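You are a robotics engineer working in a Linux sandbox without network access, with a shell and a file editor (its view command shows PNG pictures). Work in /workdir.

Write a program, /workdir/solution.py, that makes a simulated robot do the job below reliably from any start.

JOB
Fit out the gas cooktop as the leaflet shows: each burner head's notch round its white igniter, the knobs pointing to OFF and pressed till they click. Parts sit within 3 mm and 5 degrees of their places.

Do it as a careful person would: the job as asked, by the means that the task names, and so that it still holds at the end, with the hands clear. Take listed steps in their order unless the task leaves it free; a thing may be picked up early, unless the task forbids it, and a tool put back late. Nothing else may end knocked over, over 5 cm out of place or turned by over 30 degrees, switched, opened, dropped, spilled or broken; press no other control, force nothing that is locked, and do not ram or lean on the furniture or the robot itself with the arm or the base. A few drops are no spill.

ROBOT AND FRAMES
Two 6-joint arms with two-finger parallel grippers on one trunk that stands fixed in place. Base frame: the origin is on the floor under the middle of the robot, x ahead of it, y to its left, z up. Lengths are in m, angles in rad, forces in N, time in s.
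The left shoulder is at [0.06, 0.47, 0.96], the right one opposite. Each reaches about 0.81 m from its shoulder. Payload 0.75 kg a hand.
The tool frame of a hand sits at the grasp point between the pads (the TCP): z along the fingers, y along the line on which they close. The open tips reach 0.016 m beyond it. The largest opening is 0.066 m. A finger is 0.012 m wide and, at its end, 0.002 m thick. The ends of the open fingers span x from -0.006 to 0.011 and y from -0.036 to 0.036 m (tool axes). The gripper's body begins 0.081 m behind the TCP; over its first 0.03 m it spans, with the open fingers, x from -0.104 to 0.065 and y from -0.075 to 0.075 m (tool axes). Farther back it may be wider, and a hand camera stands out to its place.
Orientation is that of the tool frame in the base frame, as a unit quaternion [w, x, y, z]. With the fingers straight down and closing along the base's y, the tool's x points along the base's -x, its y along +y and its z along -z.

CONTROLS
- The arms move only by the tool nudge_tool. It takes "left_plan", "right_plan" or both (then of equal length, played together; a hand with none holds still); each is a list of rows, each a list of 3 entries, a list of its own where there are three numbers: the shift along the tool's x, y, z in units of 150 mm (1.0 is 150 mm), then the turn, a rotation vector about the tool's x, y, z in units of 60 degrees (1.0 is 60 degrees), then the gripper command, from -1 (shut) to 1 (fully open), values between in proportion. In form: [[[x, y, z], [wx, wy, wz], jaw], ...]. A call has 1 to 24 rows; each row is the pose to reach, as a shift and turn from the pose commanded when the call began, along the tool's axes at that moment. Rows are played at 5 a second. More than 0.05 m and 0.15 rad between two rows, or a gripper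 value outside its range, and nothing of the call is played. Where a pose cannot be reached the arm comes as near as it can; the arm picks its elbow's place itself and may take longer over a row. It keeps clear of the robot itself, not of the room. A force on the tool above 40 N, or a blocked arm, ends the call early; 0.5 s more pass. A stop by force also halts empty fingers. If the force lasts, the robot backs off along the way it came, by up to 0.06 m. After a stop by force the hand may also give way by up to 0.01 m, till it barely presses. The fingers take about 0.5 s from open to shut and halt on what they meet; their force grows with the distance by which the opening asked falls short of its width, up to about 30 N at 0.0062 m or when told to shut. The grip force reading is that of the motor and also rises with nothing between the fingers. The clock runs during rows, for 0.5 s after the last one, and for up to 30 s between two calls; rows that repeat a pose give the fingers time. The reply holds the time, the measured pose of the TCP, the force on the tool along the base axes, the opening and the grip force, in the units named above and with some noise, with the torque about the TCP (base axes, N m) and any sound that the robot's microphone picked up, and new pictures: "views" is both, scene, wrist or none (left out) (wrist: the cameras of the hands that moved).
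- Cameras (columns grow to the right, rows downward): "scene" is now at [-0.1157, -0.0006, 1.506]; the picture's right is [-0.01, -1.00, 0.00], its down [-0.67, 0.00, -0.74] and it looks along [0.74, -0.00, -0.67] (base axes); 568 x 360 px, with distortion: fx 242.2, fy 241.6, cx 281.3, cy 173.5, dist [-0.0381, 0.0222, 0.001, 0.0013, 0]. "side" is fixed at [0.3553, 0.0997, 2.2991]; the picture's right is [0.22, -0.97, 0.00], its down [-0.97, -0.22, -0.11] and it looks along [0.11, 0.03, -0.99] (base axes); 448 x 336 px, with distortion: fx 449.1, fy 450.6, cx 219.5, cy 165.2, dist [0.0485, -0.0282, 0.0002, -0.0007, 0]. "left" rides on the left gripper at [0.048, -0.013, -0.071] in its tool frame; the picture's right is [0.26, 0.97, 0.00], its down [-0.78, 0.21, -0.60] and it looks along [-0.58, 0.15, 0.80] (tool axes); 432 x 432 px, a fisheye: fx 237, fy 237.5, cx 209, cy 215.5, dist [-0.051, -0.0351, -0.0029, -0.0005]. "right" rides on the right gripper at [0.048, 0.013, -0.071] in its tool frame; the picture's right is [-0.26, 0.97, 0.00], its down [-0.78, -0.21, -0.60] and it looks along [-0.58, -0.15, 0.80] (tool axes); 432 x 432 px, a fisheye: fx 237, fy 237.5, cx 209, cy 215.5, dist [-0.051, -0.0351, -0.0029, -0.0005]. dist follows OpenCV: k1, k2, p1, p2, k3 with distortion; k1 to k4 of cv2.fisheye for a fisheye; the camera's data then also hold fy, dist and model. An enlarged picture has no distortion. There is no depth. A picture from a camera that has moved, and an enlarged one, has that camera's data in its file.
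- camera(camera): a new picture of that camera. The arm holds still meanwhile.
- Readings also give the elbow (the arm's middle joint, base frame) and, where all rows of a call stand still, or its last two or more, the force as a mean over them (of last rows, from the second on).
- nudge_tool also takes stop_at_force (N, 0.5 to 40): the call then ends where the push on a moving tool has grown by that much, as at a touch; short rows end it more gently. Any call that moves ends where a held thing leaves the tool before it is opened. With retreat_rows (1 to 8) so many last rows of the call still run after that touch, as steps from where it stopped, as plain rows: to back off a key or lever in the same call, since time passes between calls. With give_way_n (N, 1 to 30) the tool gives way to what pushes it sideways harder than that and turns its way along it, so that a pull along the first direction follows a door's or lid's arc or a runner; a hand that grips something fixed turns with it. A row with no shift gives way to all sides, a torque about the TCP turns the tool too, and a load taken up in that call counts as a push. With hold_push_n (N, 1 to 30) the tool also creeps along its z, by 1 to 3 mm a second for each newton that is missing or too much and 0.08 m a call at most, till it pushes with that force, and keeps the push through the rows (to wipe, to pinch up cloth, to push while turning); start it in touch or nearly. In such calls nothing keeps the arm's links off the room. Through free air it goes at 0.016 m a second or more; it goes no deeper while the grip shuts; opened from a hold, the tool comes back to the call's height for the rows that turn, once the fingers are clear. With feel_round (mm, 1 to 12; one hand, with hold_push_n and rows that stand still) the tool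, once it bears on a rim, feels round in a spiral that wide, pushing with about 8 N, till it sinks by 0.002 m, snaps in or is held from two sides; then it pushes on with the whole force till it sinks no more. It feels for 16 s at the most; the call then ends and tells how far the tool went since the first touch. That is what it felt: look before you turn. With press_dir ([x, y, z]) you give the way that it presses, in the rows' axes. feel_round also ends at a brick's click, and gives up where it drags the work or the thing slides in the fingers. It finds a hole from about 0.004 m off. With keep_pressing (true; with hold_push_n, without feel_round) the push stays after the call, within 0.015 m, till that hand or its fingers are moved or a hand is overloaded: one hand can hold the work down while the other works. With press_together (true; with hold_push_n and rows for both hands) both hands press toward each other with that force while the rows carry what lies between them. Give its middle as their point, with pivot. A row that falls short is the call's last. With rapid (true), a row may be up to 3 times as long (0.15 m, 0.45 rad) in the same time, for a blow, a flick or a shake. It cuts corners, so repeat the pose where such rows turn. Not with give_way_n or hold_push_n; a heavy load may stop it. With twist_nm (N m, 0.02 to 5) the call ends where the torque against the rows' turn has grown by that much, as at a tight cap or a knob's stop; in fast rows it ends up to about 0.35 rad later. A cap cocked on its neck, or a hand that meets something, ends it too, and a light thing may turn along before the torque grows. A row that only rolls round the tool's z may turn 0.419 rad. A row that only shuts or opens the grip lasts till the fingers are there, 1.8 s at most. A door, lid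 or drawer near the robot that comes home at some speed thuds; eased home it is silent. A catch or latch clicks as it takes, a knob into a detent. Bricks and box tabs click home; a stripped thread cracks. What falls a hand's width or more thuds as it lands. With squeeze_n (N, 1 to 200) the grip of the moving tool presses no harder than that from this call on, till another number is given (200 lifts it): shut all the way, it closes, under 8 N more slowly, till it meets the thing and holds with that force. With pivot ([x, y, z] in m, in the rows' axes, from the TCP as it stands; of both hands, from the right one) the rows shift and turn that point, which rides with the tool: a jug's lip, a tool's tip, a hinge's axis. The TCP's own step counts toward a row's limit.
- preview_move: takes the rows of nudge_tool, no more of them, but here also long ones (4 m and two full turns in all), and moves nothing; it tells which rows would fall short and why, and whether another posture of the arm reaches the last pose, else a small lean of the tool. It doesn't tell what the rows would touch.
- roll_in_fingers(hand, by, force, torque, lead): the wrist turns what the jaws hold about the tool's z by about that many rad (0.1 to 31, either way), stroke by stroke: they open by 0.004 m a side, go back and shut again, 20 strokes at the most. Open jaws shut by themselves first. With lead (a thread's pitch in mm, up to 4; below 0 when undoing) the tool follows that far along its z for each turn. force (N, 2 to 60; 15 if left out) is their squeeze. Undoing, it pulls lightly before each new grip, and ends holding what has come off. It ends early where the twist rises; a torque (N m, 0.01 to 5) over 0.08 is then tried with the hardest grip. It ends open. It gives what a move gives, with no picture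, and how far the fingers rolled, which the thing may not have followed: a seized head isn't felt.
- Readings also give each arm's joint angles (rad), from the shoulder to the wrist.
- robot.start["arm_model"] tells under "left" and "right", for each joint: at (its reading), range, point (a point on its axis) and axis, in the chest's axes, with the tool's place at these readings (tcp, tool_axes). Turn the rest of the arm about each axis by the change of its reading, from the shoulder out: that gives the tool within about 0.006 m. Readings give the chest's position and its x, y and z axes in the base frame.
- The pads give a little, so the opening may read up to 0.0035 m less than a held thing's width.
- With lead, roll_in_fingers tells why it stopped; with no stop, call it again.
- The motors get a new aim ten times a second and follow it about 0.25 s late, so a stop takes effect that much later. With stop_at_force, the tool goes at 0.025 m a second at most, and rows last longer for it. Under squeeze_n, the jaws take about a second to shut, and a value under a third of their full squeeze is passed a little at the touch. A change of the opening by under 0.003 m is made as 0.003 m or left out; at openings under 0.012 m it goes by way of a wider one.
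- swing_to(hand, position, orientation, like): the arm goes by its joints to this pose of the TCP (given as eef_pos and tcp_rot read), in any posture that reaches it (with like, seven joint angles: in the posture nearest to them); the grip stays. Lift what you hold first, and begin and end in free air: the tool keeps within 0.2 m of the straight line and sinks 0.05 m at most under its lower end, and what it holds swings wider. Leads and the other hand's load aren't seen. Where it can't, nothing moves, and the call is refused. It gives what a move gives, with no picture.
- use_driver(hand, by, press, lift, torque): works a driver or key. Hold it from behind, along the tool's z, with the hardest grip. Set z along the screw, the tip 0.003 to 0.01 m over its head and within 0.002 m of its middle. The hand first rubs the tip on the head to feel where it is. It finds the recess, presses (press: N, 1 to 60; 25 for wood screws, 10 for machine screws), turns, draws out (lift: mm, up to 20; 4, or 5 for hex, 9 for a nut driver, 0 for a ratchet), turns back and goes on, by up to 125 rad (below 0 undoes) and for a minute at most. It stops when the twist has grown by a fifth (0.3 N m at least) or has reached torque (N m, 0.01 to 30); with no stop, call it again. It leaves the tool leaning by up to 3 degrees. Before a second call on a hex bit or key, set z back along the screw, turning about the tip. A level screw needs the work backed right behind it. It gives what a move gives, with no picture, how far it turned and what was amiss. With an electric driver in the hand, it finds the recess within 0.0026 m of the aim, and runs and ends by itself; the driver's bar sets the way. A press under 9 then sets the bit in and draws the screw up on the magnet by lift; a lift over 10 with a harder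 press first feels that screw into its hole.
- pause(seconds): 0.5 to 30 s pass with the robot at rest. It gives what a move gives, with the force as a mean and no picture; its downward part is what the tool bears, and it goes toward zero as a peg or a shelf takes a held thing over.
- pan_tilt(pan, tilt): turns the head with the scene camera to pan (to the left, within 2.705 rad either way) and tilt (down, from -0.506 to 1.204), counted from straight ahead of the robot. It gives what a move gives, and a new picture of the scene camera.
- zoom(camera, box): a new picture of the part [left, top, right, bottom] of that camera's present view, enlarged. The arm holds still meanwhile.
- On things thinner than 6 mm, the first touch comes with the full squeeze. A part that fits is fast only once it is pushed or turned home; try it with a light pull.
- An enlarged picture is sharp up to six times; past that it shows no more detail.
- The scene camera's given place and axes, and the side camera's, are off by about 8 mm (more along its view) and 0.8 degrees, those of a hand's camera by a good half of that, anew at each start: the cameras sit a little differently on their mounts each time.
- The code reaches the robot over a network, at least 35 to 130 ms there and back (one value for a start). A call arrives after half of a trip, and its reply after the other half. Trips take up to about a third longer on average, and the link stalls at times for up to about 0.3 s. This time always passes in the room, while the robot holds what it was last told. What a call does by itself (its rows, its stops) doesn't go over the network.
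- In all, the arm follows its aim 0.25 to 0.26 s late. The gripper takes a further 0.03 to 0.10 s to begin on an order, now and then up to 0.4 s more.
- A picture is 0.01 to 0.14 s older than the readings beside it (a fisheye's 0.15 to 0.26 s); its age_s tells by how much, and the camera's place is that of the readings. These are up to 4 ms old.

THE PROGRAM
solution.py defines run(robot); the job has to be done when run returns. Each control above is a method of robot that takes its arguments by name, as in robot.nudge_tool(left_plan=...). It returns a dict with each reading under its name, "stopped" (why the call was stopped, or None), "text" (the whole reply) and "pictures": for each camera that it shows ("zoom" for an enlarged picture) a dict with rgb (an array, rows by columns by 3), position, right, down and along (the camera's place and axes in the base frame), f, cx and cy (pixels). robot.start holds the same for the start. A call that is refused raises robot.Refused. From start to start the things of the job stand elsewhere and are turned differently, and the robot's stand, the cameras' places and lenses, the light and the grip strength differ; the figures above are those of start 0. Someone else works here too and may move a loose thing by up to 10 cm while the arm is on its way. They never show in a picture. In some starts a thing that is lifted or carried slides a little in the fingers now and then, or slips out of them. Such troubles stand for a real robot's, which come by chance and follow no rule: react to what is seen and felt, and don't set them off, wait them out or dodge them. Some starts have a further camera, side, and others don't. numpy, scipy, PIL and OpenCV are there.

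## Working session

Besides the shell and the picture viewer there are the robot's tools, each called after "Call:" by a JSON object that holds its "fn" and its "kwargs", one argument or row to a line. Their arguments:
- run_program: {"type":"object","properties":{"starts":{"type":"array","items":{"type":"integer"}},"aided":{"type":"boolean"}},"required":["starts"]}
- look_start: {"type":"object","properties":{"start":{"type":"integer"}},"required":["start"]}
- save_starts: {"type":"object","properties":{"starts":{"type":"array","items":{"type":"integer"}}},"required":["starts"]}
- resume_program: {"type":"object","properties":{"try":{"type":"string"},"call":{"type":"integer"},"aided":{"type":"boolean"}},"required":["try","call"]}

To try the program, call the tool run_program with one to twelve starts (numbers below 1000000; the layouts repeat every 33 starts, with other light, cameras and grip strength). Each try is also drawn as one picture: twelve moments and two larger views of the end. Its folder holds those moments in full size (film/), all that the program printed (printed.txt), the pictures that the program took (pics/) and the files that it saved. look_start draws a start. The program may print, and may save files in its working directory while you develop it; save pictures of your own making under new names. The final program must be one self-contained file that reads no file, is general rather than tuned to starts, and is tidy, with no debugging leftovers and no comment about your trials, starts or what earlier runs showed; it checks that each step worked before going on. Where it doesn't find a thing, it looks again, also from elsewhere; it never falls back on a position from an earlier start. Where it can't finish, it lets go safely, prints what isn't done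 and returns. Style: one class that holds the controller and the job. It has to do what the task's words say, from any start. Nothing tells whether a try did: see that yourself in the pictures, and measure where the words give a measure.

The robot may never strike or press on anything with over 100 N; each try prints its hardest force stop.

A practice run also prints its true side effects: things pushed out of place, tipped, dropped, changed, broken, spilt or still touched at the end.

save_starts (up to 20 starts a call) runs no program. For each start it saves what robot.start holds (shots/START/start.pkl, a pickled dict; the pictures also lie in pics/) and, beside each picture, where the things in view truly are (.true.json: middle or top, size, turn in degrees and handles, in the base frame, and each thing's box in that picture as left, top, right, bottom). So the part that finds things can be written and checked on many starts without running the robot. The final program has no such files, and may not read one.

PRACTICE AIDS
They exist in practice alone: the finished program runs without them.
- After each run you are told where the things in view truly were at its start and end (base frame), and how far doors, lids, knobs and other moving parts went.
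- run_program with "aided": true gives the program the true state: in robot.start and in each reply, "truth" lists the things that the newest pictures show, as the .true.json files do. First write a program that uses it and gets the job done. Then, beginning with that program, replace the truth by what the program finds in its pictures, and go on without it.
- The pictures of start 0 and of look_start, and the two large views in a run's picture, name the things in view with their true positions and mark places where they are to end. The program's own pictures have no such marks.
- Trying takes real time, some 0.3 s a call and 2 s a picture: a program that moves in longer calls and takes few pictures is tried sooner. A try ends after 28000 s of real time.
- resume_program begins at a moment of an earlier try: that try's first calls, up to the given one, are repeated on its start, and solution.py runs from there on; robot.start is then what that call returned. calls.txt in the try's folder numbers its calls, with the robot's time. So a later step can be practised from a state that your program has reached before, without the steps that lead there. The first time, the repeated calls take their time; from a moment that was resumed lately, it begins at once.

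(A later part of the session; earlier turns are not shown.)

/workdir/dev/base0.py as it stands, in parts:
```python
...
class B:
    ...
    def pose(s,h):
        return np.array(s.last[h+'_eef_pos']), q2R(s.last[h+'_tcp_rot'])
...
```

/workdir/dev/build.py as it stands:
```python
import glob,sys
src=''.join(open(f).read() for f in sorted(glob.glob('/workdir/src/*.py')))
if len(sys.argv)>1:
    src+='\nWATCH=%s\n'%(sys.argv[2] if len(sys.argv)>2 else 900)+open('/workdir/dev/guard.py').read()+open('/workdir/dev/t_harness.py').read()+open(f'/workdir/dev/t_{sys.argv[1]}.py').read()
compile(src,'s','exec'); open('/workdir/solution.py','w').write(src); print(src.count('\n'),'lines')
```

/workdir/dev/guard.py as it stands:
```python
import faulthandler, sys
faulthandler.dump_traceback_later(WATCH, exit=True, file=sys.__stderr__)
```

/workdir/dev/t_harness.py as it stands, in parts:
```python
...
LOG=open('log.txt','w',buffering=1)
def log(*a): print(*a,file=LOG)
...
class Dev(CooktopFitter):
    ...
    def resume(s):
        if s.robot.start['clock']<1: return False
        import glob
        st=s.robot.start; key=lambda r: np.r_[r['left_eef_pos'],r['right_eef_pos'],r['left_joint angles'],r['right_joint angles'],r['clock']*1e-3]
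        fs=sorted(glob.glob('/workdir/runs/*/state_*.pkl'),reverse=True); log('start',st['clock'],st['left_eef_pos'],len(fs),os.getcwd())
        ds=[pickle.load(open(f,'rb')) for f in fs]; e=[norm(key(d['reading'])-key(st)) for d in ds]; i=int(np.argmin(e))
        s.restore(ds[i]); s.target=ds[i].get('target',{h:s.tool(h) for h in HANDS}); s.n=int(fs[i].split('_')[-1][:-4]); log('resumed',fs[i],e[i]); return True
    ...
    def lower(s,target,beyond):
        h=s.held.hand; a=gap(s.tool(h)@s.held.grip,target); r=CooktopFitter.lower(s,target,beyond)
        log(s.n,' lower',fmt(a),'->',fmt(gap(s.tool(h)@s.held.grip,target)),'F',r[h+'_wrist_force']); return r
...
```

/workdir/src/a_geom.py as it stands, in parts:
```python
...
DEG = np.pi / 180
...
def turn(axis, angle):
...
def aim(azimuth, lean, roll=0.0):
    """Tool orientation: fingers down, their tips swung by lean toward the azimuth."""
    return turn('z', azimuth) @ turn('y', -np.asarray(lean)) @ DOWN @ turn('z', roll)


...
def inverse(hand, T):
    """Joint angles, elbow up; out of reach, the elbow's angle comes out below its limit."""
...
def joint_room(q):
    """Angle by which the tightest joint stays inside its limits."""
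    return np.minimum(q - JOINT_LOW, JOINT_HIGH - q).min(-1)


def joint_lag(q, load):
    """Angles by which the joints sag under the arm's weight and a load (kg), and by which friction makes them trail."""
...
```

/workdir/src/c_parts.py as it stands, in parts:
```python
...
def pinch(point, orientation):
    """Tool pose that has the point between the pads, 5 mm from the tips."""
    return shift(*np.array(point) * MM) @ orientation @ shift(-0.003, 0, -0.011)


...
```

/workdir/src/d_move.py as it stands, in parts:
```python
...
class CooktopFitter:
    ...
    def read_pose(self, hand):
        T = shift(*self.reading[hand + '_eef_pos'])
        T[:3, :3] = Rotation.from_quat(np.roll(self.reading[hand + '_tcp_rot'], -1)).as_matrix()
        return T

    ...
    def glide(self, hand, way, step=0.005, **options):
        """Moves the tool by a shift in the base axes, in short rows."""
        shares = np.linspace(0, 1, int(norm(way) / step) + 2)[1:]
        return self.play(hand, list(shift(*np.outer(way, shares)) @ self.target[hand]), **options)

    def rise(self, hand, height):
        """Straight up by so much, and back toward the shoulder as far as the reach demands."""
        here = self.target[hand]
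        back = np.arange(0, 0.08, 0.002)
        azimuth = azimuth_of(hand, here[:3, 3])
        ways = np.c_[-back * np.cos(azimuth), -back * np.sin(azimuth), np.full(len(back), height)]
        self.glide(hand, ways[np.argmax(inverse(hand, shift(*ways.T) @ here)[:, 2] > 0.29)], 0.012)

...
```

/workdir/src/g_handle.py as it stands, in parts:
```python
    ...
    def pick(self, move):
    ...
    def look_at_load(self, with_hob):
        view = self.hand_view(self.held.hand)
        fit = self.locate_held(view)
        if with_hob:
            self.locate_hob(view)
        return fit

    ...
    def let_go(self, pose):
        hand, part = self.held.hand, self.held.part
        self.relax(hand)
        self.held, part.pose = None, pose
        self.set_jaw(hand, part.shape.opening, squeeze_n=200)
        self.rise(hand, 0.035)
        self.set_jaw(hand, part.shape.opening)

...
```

```bash
cd /workdir && cat > dev/c2.py <<'E'
import pickle,glob,json
for d in sorted(glob.glob('/workdir/runs/0[12]*')):
    for f in glob.glob(d+'/state_*.pkl')+glob.glob(d+'/view_*.pkl')[:40]:
        try: s=pickle.load(open(f,'rb'))
        except Exception: continue
        s=s[2] if isinstance(s,tuple) else s
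        t=[t for t in (s.get('truth') or []) if t['name']=='leaflet']
        if t: print(d[-10:],t[0],s['hob'][:2,3].round(3)); break
for f in glob.glob('/workdir/shots/*/pics/*.true.json'):
    th=json.load(open(f))['things']; t=[t for t in th if t['name']=='leaflet']
    if t: print(f,t[0],[h['centre'] for h in th if 'cooktop' in h['name']])
E
timeout 200 python3 dev/c2.py | cut -c1-220 | head -20
cat > dev/t_a.py <<'E'
def run(robot):
    s=Dev(robot); s.resume()
    def jl(h,tag):
        qc,qr=inverse(h,s.command[h]),inverse(h,s.read_pose(h)); sag,fr=joint_lag(qr,0)
        log(tag,'q',np.round(qr,2).tolist(),'read-cmd',np.round((qr-qc)/DEG,2).tolist(),'model',np.round((sag-s.heading[h]*fr)/DEG,2).tolist(),'hd',s.heading[h],'F',s.reading[h+'_wrist_force'],'M',s.reading[h+'_moment'])
    try:
        for i,h,outs in ((6,'left',((45,24),(58,24),(68,24),(31,0))),(7,'right',((31,24),(58,35),(45,9)))):
          for out,lean in outs:
            p=s.parts[i]
            holds=np.array([turn('z',k*np.pi/2)@pinch((-out,0,46),aim(0,lean*DEG)) for k in range(4)])
            hold=holds[np.argmax(joint_room(inverse(h,p.pose@holds))-0.1*np.abs(inverse(h,p.pose@holds)[:,3]))]
            m=Record(hand=h,part=p,hold=hold); s.pick(m); log('#### out',out,'lean',lean)
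            T0=p.pose
            s.rise(h,0.03); jl(h,'up  '); s.rise(h,0.03); jl(h,'up  '); s.look_at_load(False); log([t for t in s.truth if 'grate' in t['name']][i-6:i-5])
            s.glide(h,np.array([0,0,-0.02])); jl(h,'down')
            s.glide(h,np.array([-0.03,0,0])); jl(h,'in  '); s.glide(h,np.array([0.03,0,0])); jl(h,'out ');
            s.look_at_load(False); s.lower(T0,0.001); s.let_go(T0)
    except Exception as e: traceback.print_exc(file=LOG); print('EXC',repr(e)[:100])
E
python3 dev/build.py a 900
```

```text
014_start0 {'name': 'leaflet', 'centre': [0.839, 0.211, 0.873], 'size': [0.42, 0.193, 0.265], 'yaw': -87.0, 'tilt': 0, 'foot_top_z': [0.74, 1.005]} [0.571 0.16 ]
015_start0 {'name': 'leaflet', 'centre': [0.839, 0.211, 0.873], 'size': [0.42, 0.193, 0.265], 'yaw': -87.0, 'tilt': 0, 'foot_top_z': [0.74, 1.005]} [0.571 0.159]
016_start0 {'name': 'leaflet', 'centre': [0.839, 0.211, 0.873], 'size': [0.42, 0.193, 0.265], 'yaw': -87.0, 'tilt': 0, 'foot_top_z': [0.74, 1.005]} [0.572 0.162]
017_start0 {'name': 'leaflet', 'centre': [0.839, 0.211, 0.873], 'size': [0.42, 0.193, 0.265], 'yaw': -87.0, 'tilt': 0, 'foot_top_z': [0.74, 1.005]} [0.571 0.16 ]
019_start0 {'name': 'leaflet', 'centre': [0.839, 0.211, 0.873], 'size': [0.42, 0.193, 0.265], 'yaw': -87.0, 'tilt': 0, 'foot_top_z': [0.74, 1.005]} [0.569 0.158]
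022_start0 {'name': 'leaflet', 'centre': [0.839, 0.211, 0.873], 'size': [0.42, 0.193, 0.265], 'yaw': -87.0, 'tilt': 0, 'foot_top_z': [0.74, 1.005]} [0.571 0.16 ]
023_start0 {'name': 'leaflet', 'centre': [0.839, 0.211, 0.873], 'size': [0.42, 0.193, 0.265], 'yaw': -87.0, 'tilt': 0, 'foot_top_z': [0.74, 1.005]} [0.571 0.16 ]
024_start0 {'name': 'leaflet', 'centre': [0.839, 0.211, 0.873], 'size': [0.42, 0.193, 0.265], 'yaw': -87.0, 'tilt': 0, 'foot_top_z': [0.74, 1.005]} [0.57  0.159]
024_start1 {'name': 'leaflet', 'centre': [0.864, 0.236, 0.873], 'size': [0.42, 0.193, 0.265], 'yaw': -92.0, 'tilt': 0, 'foot_top_z': [0.74, 1.005]} [0.588 0.209]
024_start2 {'name': 'leaflet', 'centre': [0.8, 0.191, 0.873], 'size': [0.42, 0.193, 0.265], 'yaw': -92.0, 'tilt': 0, 'foot_top_z': [0.74, 1.005]} [0.535 0.201]
024_start3 {'name': 'leaflet', 'centre': [0.878, 0.138, 0.873], 'size': [0.42, 0.193, 0.265], 'yaw': -90.0, 'tilt': 0, 'foot_top_z': [0.74, 1.005]} [0.579 0.129]
1302 lines
```

Call:
{"fn": "resume_program", "kwargs": {
  "try": "024_start0",
  "call": 33,
  "aided": true
}}

```text
start 0: the program ran to its end; ended at 244 s after 128 calls; force stops 0; side effects: none; picture: runs/027_start0/film.png
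truly, at the start (base frame, m): gas cooktop middle [0.57, 0.16, 0.777], turned -90.0 degrees; drip ring middle [0.449, 0.623, 0.747], turned -31.0 degrees; large burner head middle [0.376, -0.051, 0.752], turned 12.0 degrees; large burner cap middle [0.372, 0.239, 0.747], turned -180.0 degrees; burner grate middle [0.647, 0.569, 0.765], turned -84.0 degrees; knob bezel middle [0.368, 0.464, 0.744], turned -73.0 degrees; drip ring middle [0.436, -0.292, 0.747], turned 1.0 degrees; small burner head middle [0.372, 0.353, 0.752], turned 156.0 degrees; small burner cap middle [0.372, 0.059, 0.747], turned -93.0 degrees; burner grate middle [0.66, -0.257, 0.765], turned 43.0 degrees; knob bezel middle [0.462, -0.168, 0.744], turned -98.0 degrees; control knob middle [0.46, 0.458, 0.752], turned -98.0 degrees; control knob middle [0.366, 0.156, 0.752], turned 108.0 degrees
truly, at the end (base frame, m): gas cooktop middle [0.57, 0.16, 0.777], turned -90.0 degrees; drip ring middle [0.449, 0.623, 0.747], turned -31.0 degrees; large burner head middle [0.376, -0.051, 0.752], turned 12.0 degrees; large burner cap middle [0.372, 0.239, 0.747], turned -180.0 degrees; burner grate middle [0.666, 0.572, 0.765], turned -83.0 degrees; knob bezel middle [0.368, 0.464, 0.744], turned -73.0 degrees; drip ring middle [0.436, -0.292, 0.747], turned 1.0 degrees; small burner head middle [0.372, 0.353, 0.752], turned 156.0 degrees; small burner cap middle [0.372, 0.059, 0.747], turned -93.0 degrees; burner grate middle [0.673, -0.254, 0.765], turned 42.0 degrees; knob bezel middle [0.462, -0.168, 0.744], turned -98.0 degrees; control knob middle [0.46, 0.458, 0.752], turned -98.0 degrees; control knob middle [0.366, 0.156, 0.752], turned 108.0 degrees
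```

```bash
cd /workdir && grep -v 'miss\| part \|relax' runs/027_start0/log.txt | cut -c1-250 | sed 's/, / /g'
```

```text
start 77.7 [0.2958 0.6013 1.0501] 51 /workdir/runs/027_start0
resumed /workdir/runs/024_start0/state_33.pkl 0.00022360679775002882
#### out 45 lean 24
up   q [0.17 0.6 1.57 -0.02 0.57 0.13] read-cmd [0.37 2.87 1.79 -0.61 -0.16 1.1] model [0.22 2.06 0.97 -0.19 -0.02 0.25] hd [-1. -1. -1.  1.  1. -1.] F [0.7 1.2 -12.3] M [-0.01 0.0 -0.06]
up   q [0.17 0.55 1.54 -0.02 0.65 0.13] read-cmd [0.34 2.97 1.46 -0.81 0.2 1.43] model [0.22 2.03 1.01 -0.19 -0.02 0.25] hd [-1. -1. -1.  1.  1. -1.] F [0.2 0.0 -12.3] M [-0.05 -0.02 -0.02]
42  held [32.7 0.6 3.2 | 0.3 29.3 -0.1] sup 0.65 54 tilt 29.6 op 0.0069
[{'name': 'burner grate' 'centre': [0.63 0.567 0.804] 'size': [0.165 0.165 0.051] 'yaw': -85.0 'tilt': 31 'foot_top_z': [0.739 0.868]}]
down q [0.17 0.56 1.55 -0.01 0.59 0.1] read-cmd [0.15 0.36 0.29 0.7 0.23 -0.73] model [0.22 0.41 0.13 0.19 0.31 -0.25] hd [-1.  1.  1. -1. -1.  1.] F [0.4 2.0 4.7] M [-0.1 0.03 -0.05]
in   q [0.18 0.49 1.69 -0.04 0.52 0.14] read-cmd [-0.33 2.37 0.22 0.01 0.09 -0.37] model [-0.23 1.94 0.1 0.19 0.3 -0.25] hd [ 1. -1.  1. -1. -1.  1.] F [10.5 -0.5 -7.5] M [-0.02 -0.33 0.08]
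out  q [0.17 0.57 1.55 -0.02 0.6 0.12] read-cmd [0.43 0.81 1.18 -0.46 0.41 0.6] model [0.22 0.42 0.99 -0.19 -0.02 0.25] hd [-1.  1. -1.  1.  1. -1.] F [-13.6 -1.6 -0.8] M [0.02 -0.14 -0.08]
46  held [-7.8 -0.3 0.9 | -0.4 -7.1 -0.2] sup 0.78 76 tilt 22.0 op 0.0067
47  lower [-20.1 -0.3 31.3 | -2.3 21.9 0.4] -> [-17.1 0.0 2.4 | -2.1 21.5 0.7] F [0.8 0.2 2.7]
#### out 58 lean 24
up   q [0.17 0.58 1.59 -0.01 0.56 0.1] read-cmd [0.12 2.9 1.11 0.21 0.17 -0.2] model [0.22 2.04 0.97 -0.19 -0.02 0.25] hd [-1. -1. -1.  1.  1. -1.] F [2.7 1.2 -11.1] M [-0.07 0.0 -0.08]
up   q [0.17 0.53 1.57 -0.01 0.63 0.1] read-cmd [0.14 2.82 1.7 -0.1 -0.07 0.32] model [0.23 2.0 1.0 -0.19 -0.02 0.25] hd [-1. -1. -1.  1.  1. -1.] F [0.2 0.9 -12.2] M [-0.02 0.02 -0.07]
60  held [32.6 0.7 8.3 | -0.1 26.0 -0.6] sup 0.70 54 tilt 26.1 op 0.0069
[{'name': 'burner grate' 'centre': [0.637 0.568 0.8] 'size': [0.165 0.165 0.051] 'yaw': -83.0 'tilt': 27 'foot_top_z': [0.739 0.86]}]
down q [0.17 0.55 1.58 -0.02 0.58 0.11] read-cmd [0.11 0.51 0.12 -0.2 0.41 0.02] model [0.22 0.41 0.12 0.19 0.31 -0.25] hd [-1.  1.  1. -1. -1.  1.] F [0.8 0.2 3.7] M [-0.04 0.01 0.09]
in   q [0.18 0.48 1.72 -0.03 0.51 0.13] read-cmd [-0.39 2.33 0.14 0.17 0.4 -0.4] model [-0.24 1.92 0.09 0.19 0.3 -0.25] hd [ 1. -1.  1. -1. -1.  1.] F [13.6 1.5 -7.2] M [-0.02 0.09 0.01]
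out  q [0.17 0.55 1.58 -0.02 0.58 0.11] read-cmd [0.46 0.68 1.29 -0.46 0.19 0.68] model [0.22 0.42 0.99 -0.19 -0.02 0.25] hd [-1.  1. -1.  1.  1. -1.] F [-12.6 -0.9 -1.0] M [-0.1 -0.17 -0.08]
64  held [-7.2 -0.3 -0.4 | 0.1 -5.6 0.1] sup 0.78 75 tilt 19.7 op 0.0067
65  lower [-18.7 0.2 28.6 | -2.3 19.6 0.3] -> [-16.8 0.1 1.5 | -2.0 19.3 0.6] F [1.0 0.7 3.1]
#### out 68 lean 24
up   q [0.17 0.57 1.62 -0.01 0.55 0.11] read-cmd [0.12 2.96 1.37 -0.06 0.47 0.42] model [0.23 2.02 0.95 -0.19 -0.03 0.25] hd [-1. -1. -1.  1.  1. -1.] F [-0.1 0.7 -12.0] M [0.0 0.11 -0.03]
up   q [0.17 0.51 1.6 -0.02 0.62 0.11] read-cmd [0.15 2.92 1.28 -0.55 0.52 0.81] model [0.23 1.98 1.0 -0.19 -0.03 0.25] hd [-1. -1. -1.  1.  1. -1.] F [1.6 1.0 -12.2] M [-0.01 0.15 -0.11]
79  held [31.1 0.7 11.6 | -0.2 21.4 -0.2] sup 0.78 79 tilt 21.9 op 0.0069
[{'name': 'burner grate' 'centre': [0.64 0.568 0.796] 'size': [0.165 0.165 0.051] 'yaw': -84.0 'tilt': 24 'foot_top_z': [0.74 0.852]}]
down q [0.17 0.53 1.61 -0.01 0.56 0.1] read-cmd [0.12 0.5 0.27 0.46 0.12 -0.27] model [0.23 0.41 0.11 0.19 0.31 -0.25] hd [-1.  1.  1. -1. -1.  1.] F [-0.3 0.4 4.1] M [-0.07 0.05 -0.06]
in   q [0.18 0.46 1.75 -0.04 0.5 0.14] read-cmd [-0.28 2.35 -0.03 -0.4 0.24 0.34] model [-0.24 1.9 0.09 0.2 0.3 -0.25] hd [ 1. -1.  1. -1. -1.  1.] F [12.9 1.3 -7.2] M [-0.11 0.0 0.03]
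out  q [0.17 0.54 1.61 -0.02 0.57 0.11] read-cmd [0.51 0.74 1.15 -0.41 0.27 0.86] model [0.23 0.42 0.98 -0.19 -0.02 0.25] hd [-1.  1. -1.  1.  1. -1.] F [-14.1 -0.8 -1.0] M [-0.01 -0.15 -0.09]
83  held [-6.2 -0.2 -1.1 | 0.1 -4.6 -0.3] sup 0.77 66 tilt 16.4 op 0.0067
84  lower [-17.8 -0.1 24.6 | -1.8 16.3 0.3] -> [-14.3 -2.0 3.2 | -2.0 15.9 0.5] F [-0.1 1.0 2.4]
#### out 31 lean 0
up   q [0.15 1.02 0.69 0.04 1.44 0.04] read-cmd [0.21 3.25 1.55 0.09 -0.05 0.28] model [0.21 2.35 1.05 0.18 -0.2 0.25] hd [-1. -1. -1. -1.  1. -1.] F [7.8 2.0 -10.0] M [0.03 0.21 -0.05]
up   q [0.15 1.0 0.64 0.04 1.52 0.04] read-cmd [0.25 3.11 1.86 0.06 -0.33 0.28] model [0.21 2.34 1.06 0.18 -0.2 0.25] hd [-1. -1. -1. -1.  1. -1.] F [1.7 0.0 -10.8] M [0.08 0.05 0.02]
97  held [0.1 0.1 -0.2 | -0.0 -0.0 -0.3] sup 0.97 75 tilt 0.5 op 0.0067
[{'name': 'burner grate' 'centre': [0.66 0.571 0.823] 'size': [0.165 0.165 0.051] 'yaw': -83.0 'tilt': 1 'foot_top_z': [0.797 0.85]}]
down q [0.15 1.01 0.66 0.04 1.47 0.04] read-cmd [0.12 1.47 0.05 0.03 0.54 0.05] model [0.21 0.62 0.23 0.18 0.12 0.25] hd [-1.  1.  1. -1. -1. -1.] F [3.9 0.5 -2.2] M [-0.06 0.22 -0.08]
in   q [0.16 0.85 0.98 0.05 1.31 0.05] read-cmd [-0.45 3.3 0.17 0.23 0.22 -0.45] model [-0.22 2.23 0.21 0.18 0.12 -0.25] hd [ 1. -1.  1. -1. -1.  1.] F [20.8 2.3 -8.2] M [0.07 0.09 0.13]
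out  q [0.15 1.01 0.67 0.04 1.47 0.05] read-cmd [0.26 1.39 1.09 0.07 0.42 0.53] model [0.21 0.62 1.06 0.18 -0.2 0.25] hd [-1.  1. -1. -1.  1. -1.] F [-24.0 -2.8 -5.7] M [0.03 0.11 -0.11]
101  held [0.3 0.1 0.3 | -0.2 0.3 -0.0] sup 0.95 72 tilt 0.8 op 0.0067
102  lower [-2.5 -0.3 41.7 | 0.1 0.8 -0.1] -> [0.6 -0.8 1.2 | 0.1 0.1 0.4] F [-0.6 -0.3 0.4]
#### out 31 lean 24
up   q [0.26 0.81 1.16 0.25 0.81 -0.54] read-cmd [0.16 3.6 1.05 0.01 0.42 -0.46] model [0.2 2.3 1.06 0.14 -0.05 -0.25] hd [-1. -1. -1. -1.  1.  1.] F [3.1 1.6 -12.0] M [-0.05 -0.04 0.0]
up   q [0.26 0.76 1.15 0.24 0.87 -0.53] read-cmd [0.12 3.33 1.49 0.27 0.21 -0.72] model [0.2 2.27 1.08 0.13 -0.05 -0.25] hd [-1. -1. -1. -1.  1.  1.] F [2.6 1.5 -12.1] M [-0.03 0.01 0.05]
116  held [0.7 0.3 0.1 | -0.1 0.4 0.2] sup 0.86 57 tilt 0.8 op 0.0067
[{'name': 'burner grate' 'centre': [0.66 -0.257 0.824] 'size': [0.165 0.165 0.051] 'yaw': 43.0 'tilt': 1 'foot_top_z': [0.797 0.851]}]
down q [0.26 0.78 1.17 0.25 0.82 -0.53] read-cmd [0.13 0.83 1.05 -0.3 0.25 0.28] model [0.2 0.48 0.18 -0.24 0.27 0.25] hd [-1.  1.  1.  1. -1. -1.] F [0.6 1.3 -0.3] M [-0.23 0.29 -0.03]
in   q [0.28 0.69 1.36 0.27 0.73 -0.56] read-cmd [-0.31 2.93 1.04 -0.02 0.07 -0.29] model [-0.21 2.17 0.15 -0.24 0.27 0.25] hd [ 1. -1.  1.  1. -1. -1.] F [17.4 5.4 -9.4] M [-0.21 0.3 -0.02]
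out  q [0.26 0.78 1.17 0.24 0.83 -0.54] read-cmd [0.22 1.14 1.55 -0.2 0.11 -0.43] model [0.2 0.48 1.07 0.14 -0.05 -0.25] hd [-1.  1. -1. -1.  1.  1.] F [-16.0 -3.9 -3.4] M [-0.08 -0.01 0.0]
120  held [0.1 0.1 0.0 | -0.1 0.1 0.0] sup 0.91 60 tilt 0.6 op 0.0067
121  lower [-0.7 -0.6 41.9 | -0.3 0.5 0.1] -> [0.3 -0.9 0.8 | -0.1 0.5 -0.2] F [0.6 0.1 -0.6]
#### out 58 lean 35
up   q [0.2 0.67 1.5 0.62 0.51 -0.94] read-cmd [0.29 3.1 1.09 -0.78 0.27 0.25] model [0.21 2.16 0.98 0.11 -0.06 -0.25] hd [-1. -1. -1. -1.  1.  1.] F [2.0 0.7 -12.9] M [-0.14 -0.03 -0.01]
up   q [0.2 0.62 1.49 0.55 0.57 -0.87] read-cmd [0.23 3.2 1.35 -0.62 0.31 -0.02] model [0.21 2.13 1.02 0.11 -0.05 -0.25] hd [-1. -1. -1. -1.  1.  1.] F [2.1 0.6 -12.4] M [-0.21 0.07 -0.04]
134  held [14.3 0.0 -1.8 | -0.3 11.4 -0.2] sup 0.55 49 tilt 11.9 op 0.0069
[{'name': 'burner grate' 'centre': [0.654 -0.263 0.806] 'size': [0.165 0.165 0.051] 'yaw': 43.0 'tilt': 17 'foot_top_z': [0.756 0.855]}]
down q [0.2 0.64 1.51 0.62 0.53 -0.93] read-cmd [0.11 1.01 0.76 0.12 0.48 -0.55] model [0.21 0.44 0.11 -0.27 0.26 0.25] hd [-1.  1.  1.  1. -1. -1.] F [0.6 1.2 -0.4] M [-0.24 0.37 0.08]
in   q [0.22 0.57 1.66 0.67 0.46 -0.98] read-cmd [-0.21 2.8 0.45 -0.84 0.16 0.8] model [-0.22 2.04 0.08 -0.26 0.25 0.25] hd [ 1. -1.  1.  1. -1. -1.] F [14.3 2.5 -9.0] M [-0.23 0.19 0.08]
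out  q [0.2 0.64 1.5 0.59 0.54 -0.91] read-cmd [0.3 1.08 1.22 -0.86 0.6 0.4] model [0.21 0.44 1.0 0.11 -0.06 -0.25] hd [-1.  1. -1. -1.  1.  1.] F [-12.8 -2.2 -2.5] M [-0.15 0.12 -0.03]
138  held [7.9 0.5 5.0 | 0.3 5.8 -0.0] sup 0.66 52 tilt 17.5 op 0.0067
139  lower [-13.4 -10.0 26.0 | -11.7 12.9 0.4] -> [-8.2 -10.5 6.3 | -11.4 12.0 -0.1] F [-2.3 -1.1 2.4]
#### out 45 lean 9
up   q [0.29 0.97 0.8 0.05 1.23 -0.38] read-cmd [0.19 3.89 0.48 -0.05 0.67 -0.43] model [0.2 2.37 1.07 0.17 -0.14 -0.25] hd [-1. -1. -1. -1.  1.  1.] F [8.1 2.4 -10.3] M [-0.07 0.21 0.14]
up   q [0.29 0.93 0.78 0.05 1.29 -0.38] read-cmd [0.17 3.24 1.84 -0.13 -0.16 -0.44] model [0.2 2.35 1.09 0.17 -0.14 -0.25] hd [-1. -1. -1. -1.  1.  1.] F [4.1 1.0 -11.9] M [-0.03 -0.01 0.09]
152  held [28.7 -0.1 12.2 | -0.2 28.2 -0.1] sup 0.86 69 tilt 28.4 op 0.0069
[{'name': 'burner grate' 'centre': [0.655 -0.268 0.803] 'size': [0.165 0.165 0.051] 'yaw': 42.0 'tilt': 30 'foot_top_z': [0.739 0.866]}]
down q [0.29 0.93 0.8 0.05 1.24 -0.38] read-cmd [0.0 0.54 0.3 -0.18 0.26 0.27] model [0.2 0.56 0.23 -0.03 0.19 0.25] hd [-1.   1.   1.   0.1 -1.  -1. ] F [0.5 0.7 4.0] M [0.01 0.0 -0.04]
in   q [0.31 0.8 1.07 0.06 1.1 -0.36] read-cmd [-0.38 2.6 0.95 -0.19 -0.48 0.07] model [-0.21 2.24 0.2 -0.21 0.19 -0.25] hd [ 1. -1.  1.  1. -1.  1.] F [19.3 5.6 -6.7] M [-0.04 0.05 0.03]
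out  q [0.3 0.93 0.81 0.06 1.24 -0.39] read-cmd [0.29 0.78 1.6 0.24 -0.13 -0.23] model [0.2 0.56 1.08 0.03 -0.13 0.25] hd [-1.   1.  -1.  -0.3  1.  -1. ] F [-19.4 -7.1 -2.9] M [-0.03 0.02 -0.15]
156  held [-4.8 0.1 -0.5 | -0.1 -4.5 0.2] sup 0.89 68 tilt 22.9 op 0.0067
157  lower [-14.5 -11.1 32.7 | -15.4 17.0 0.3] -> [-10.9 -13.2 3.0 | -15.4 16.7 -0.3] F [1.3 -0.5 2.2]
```

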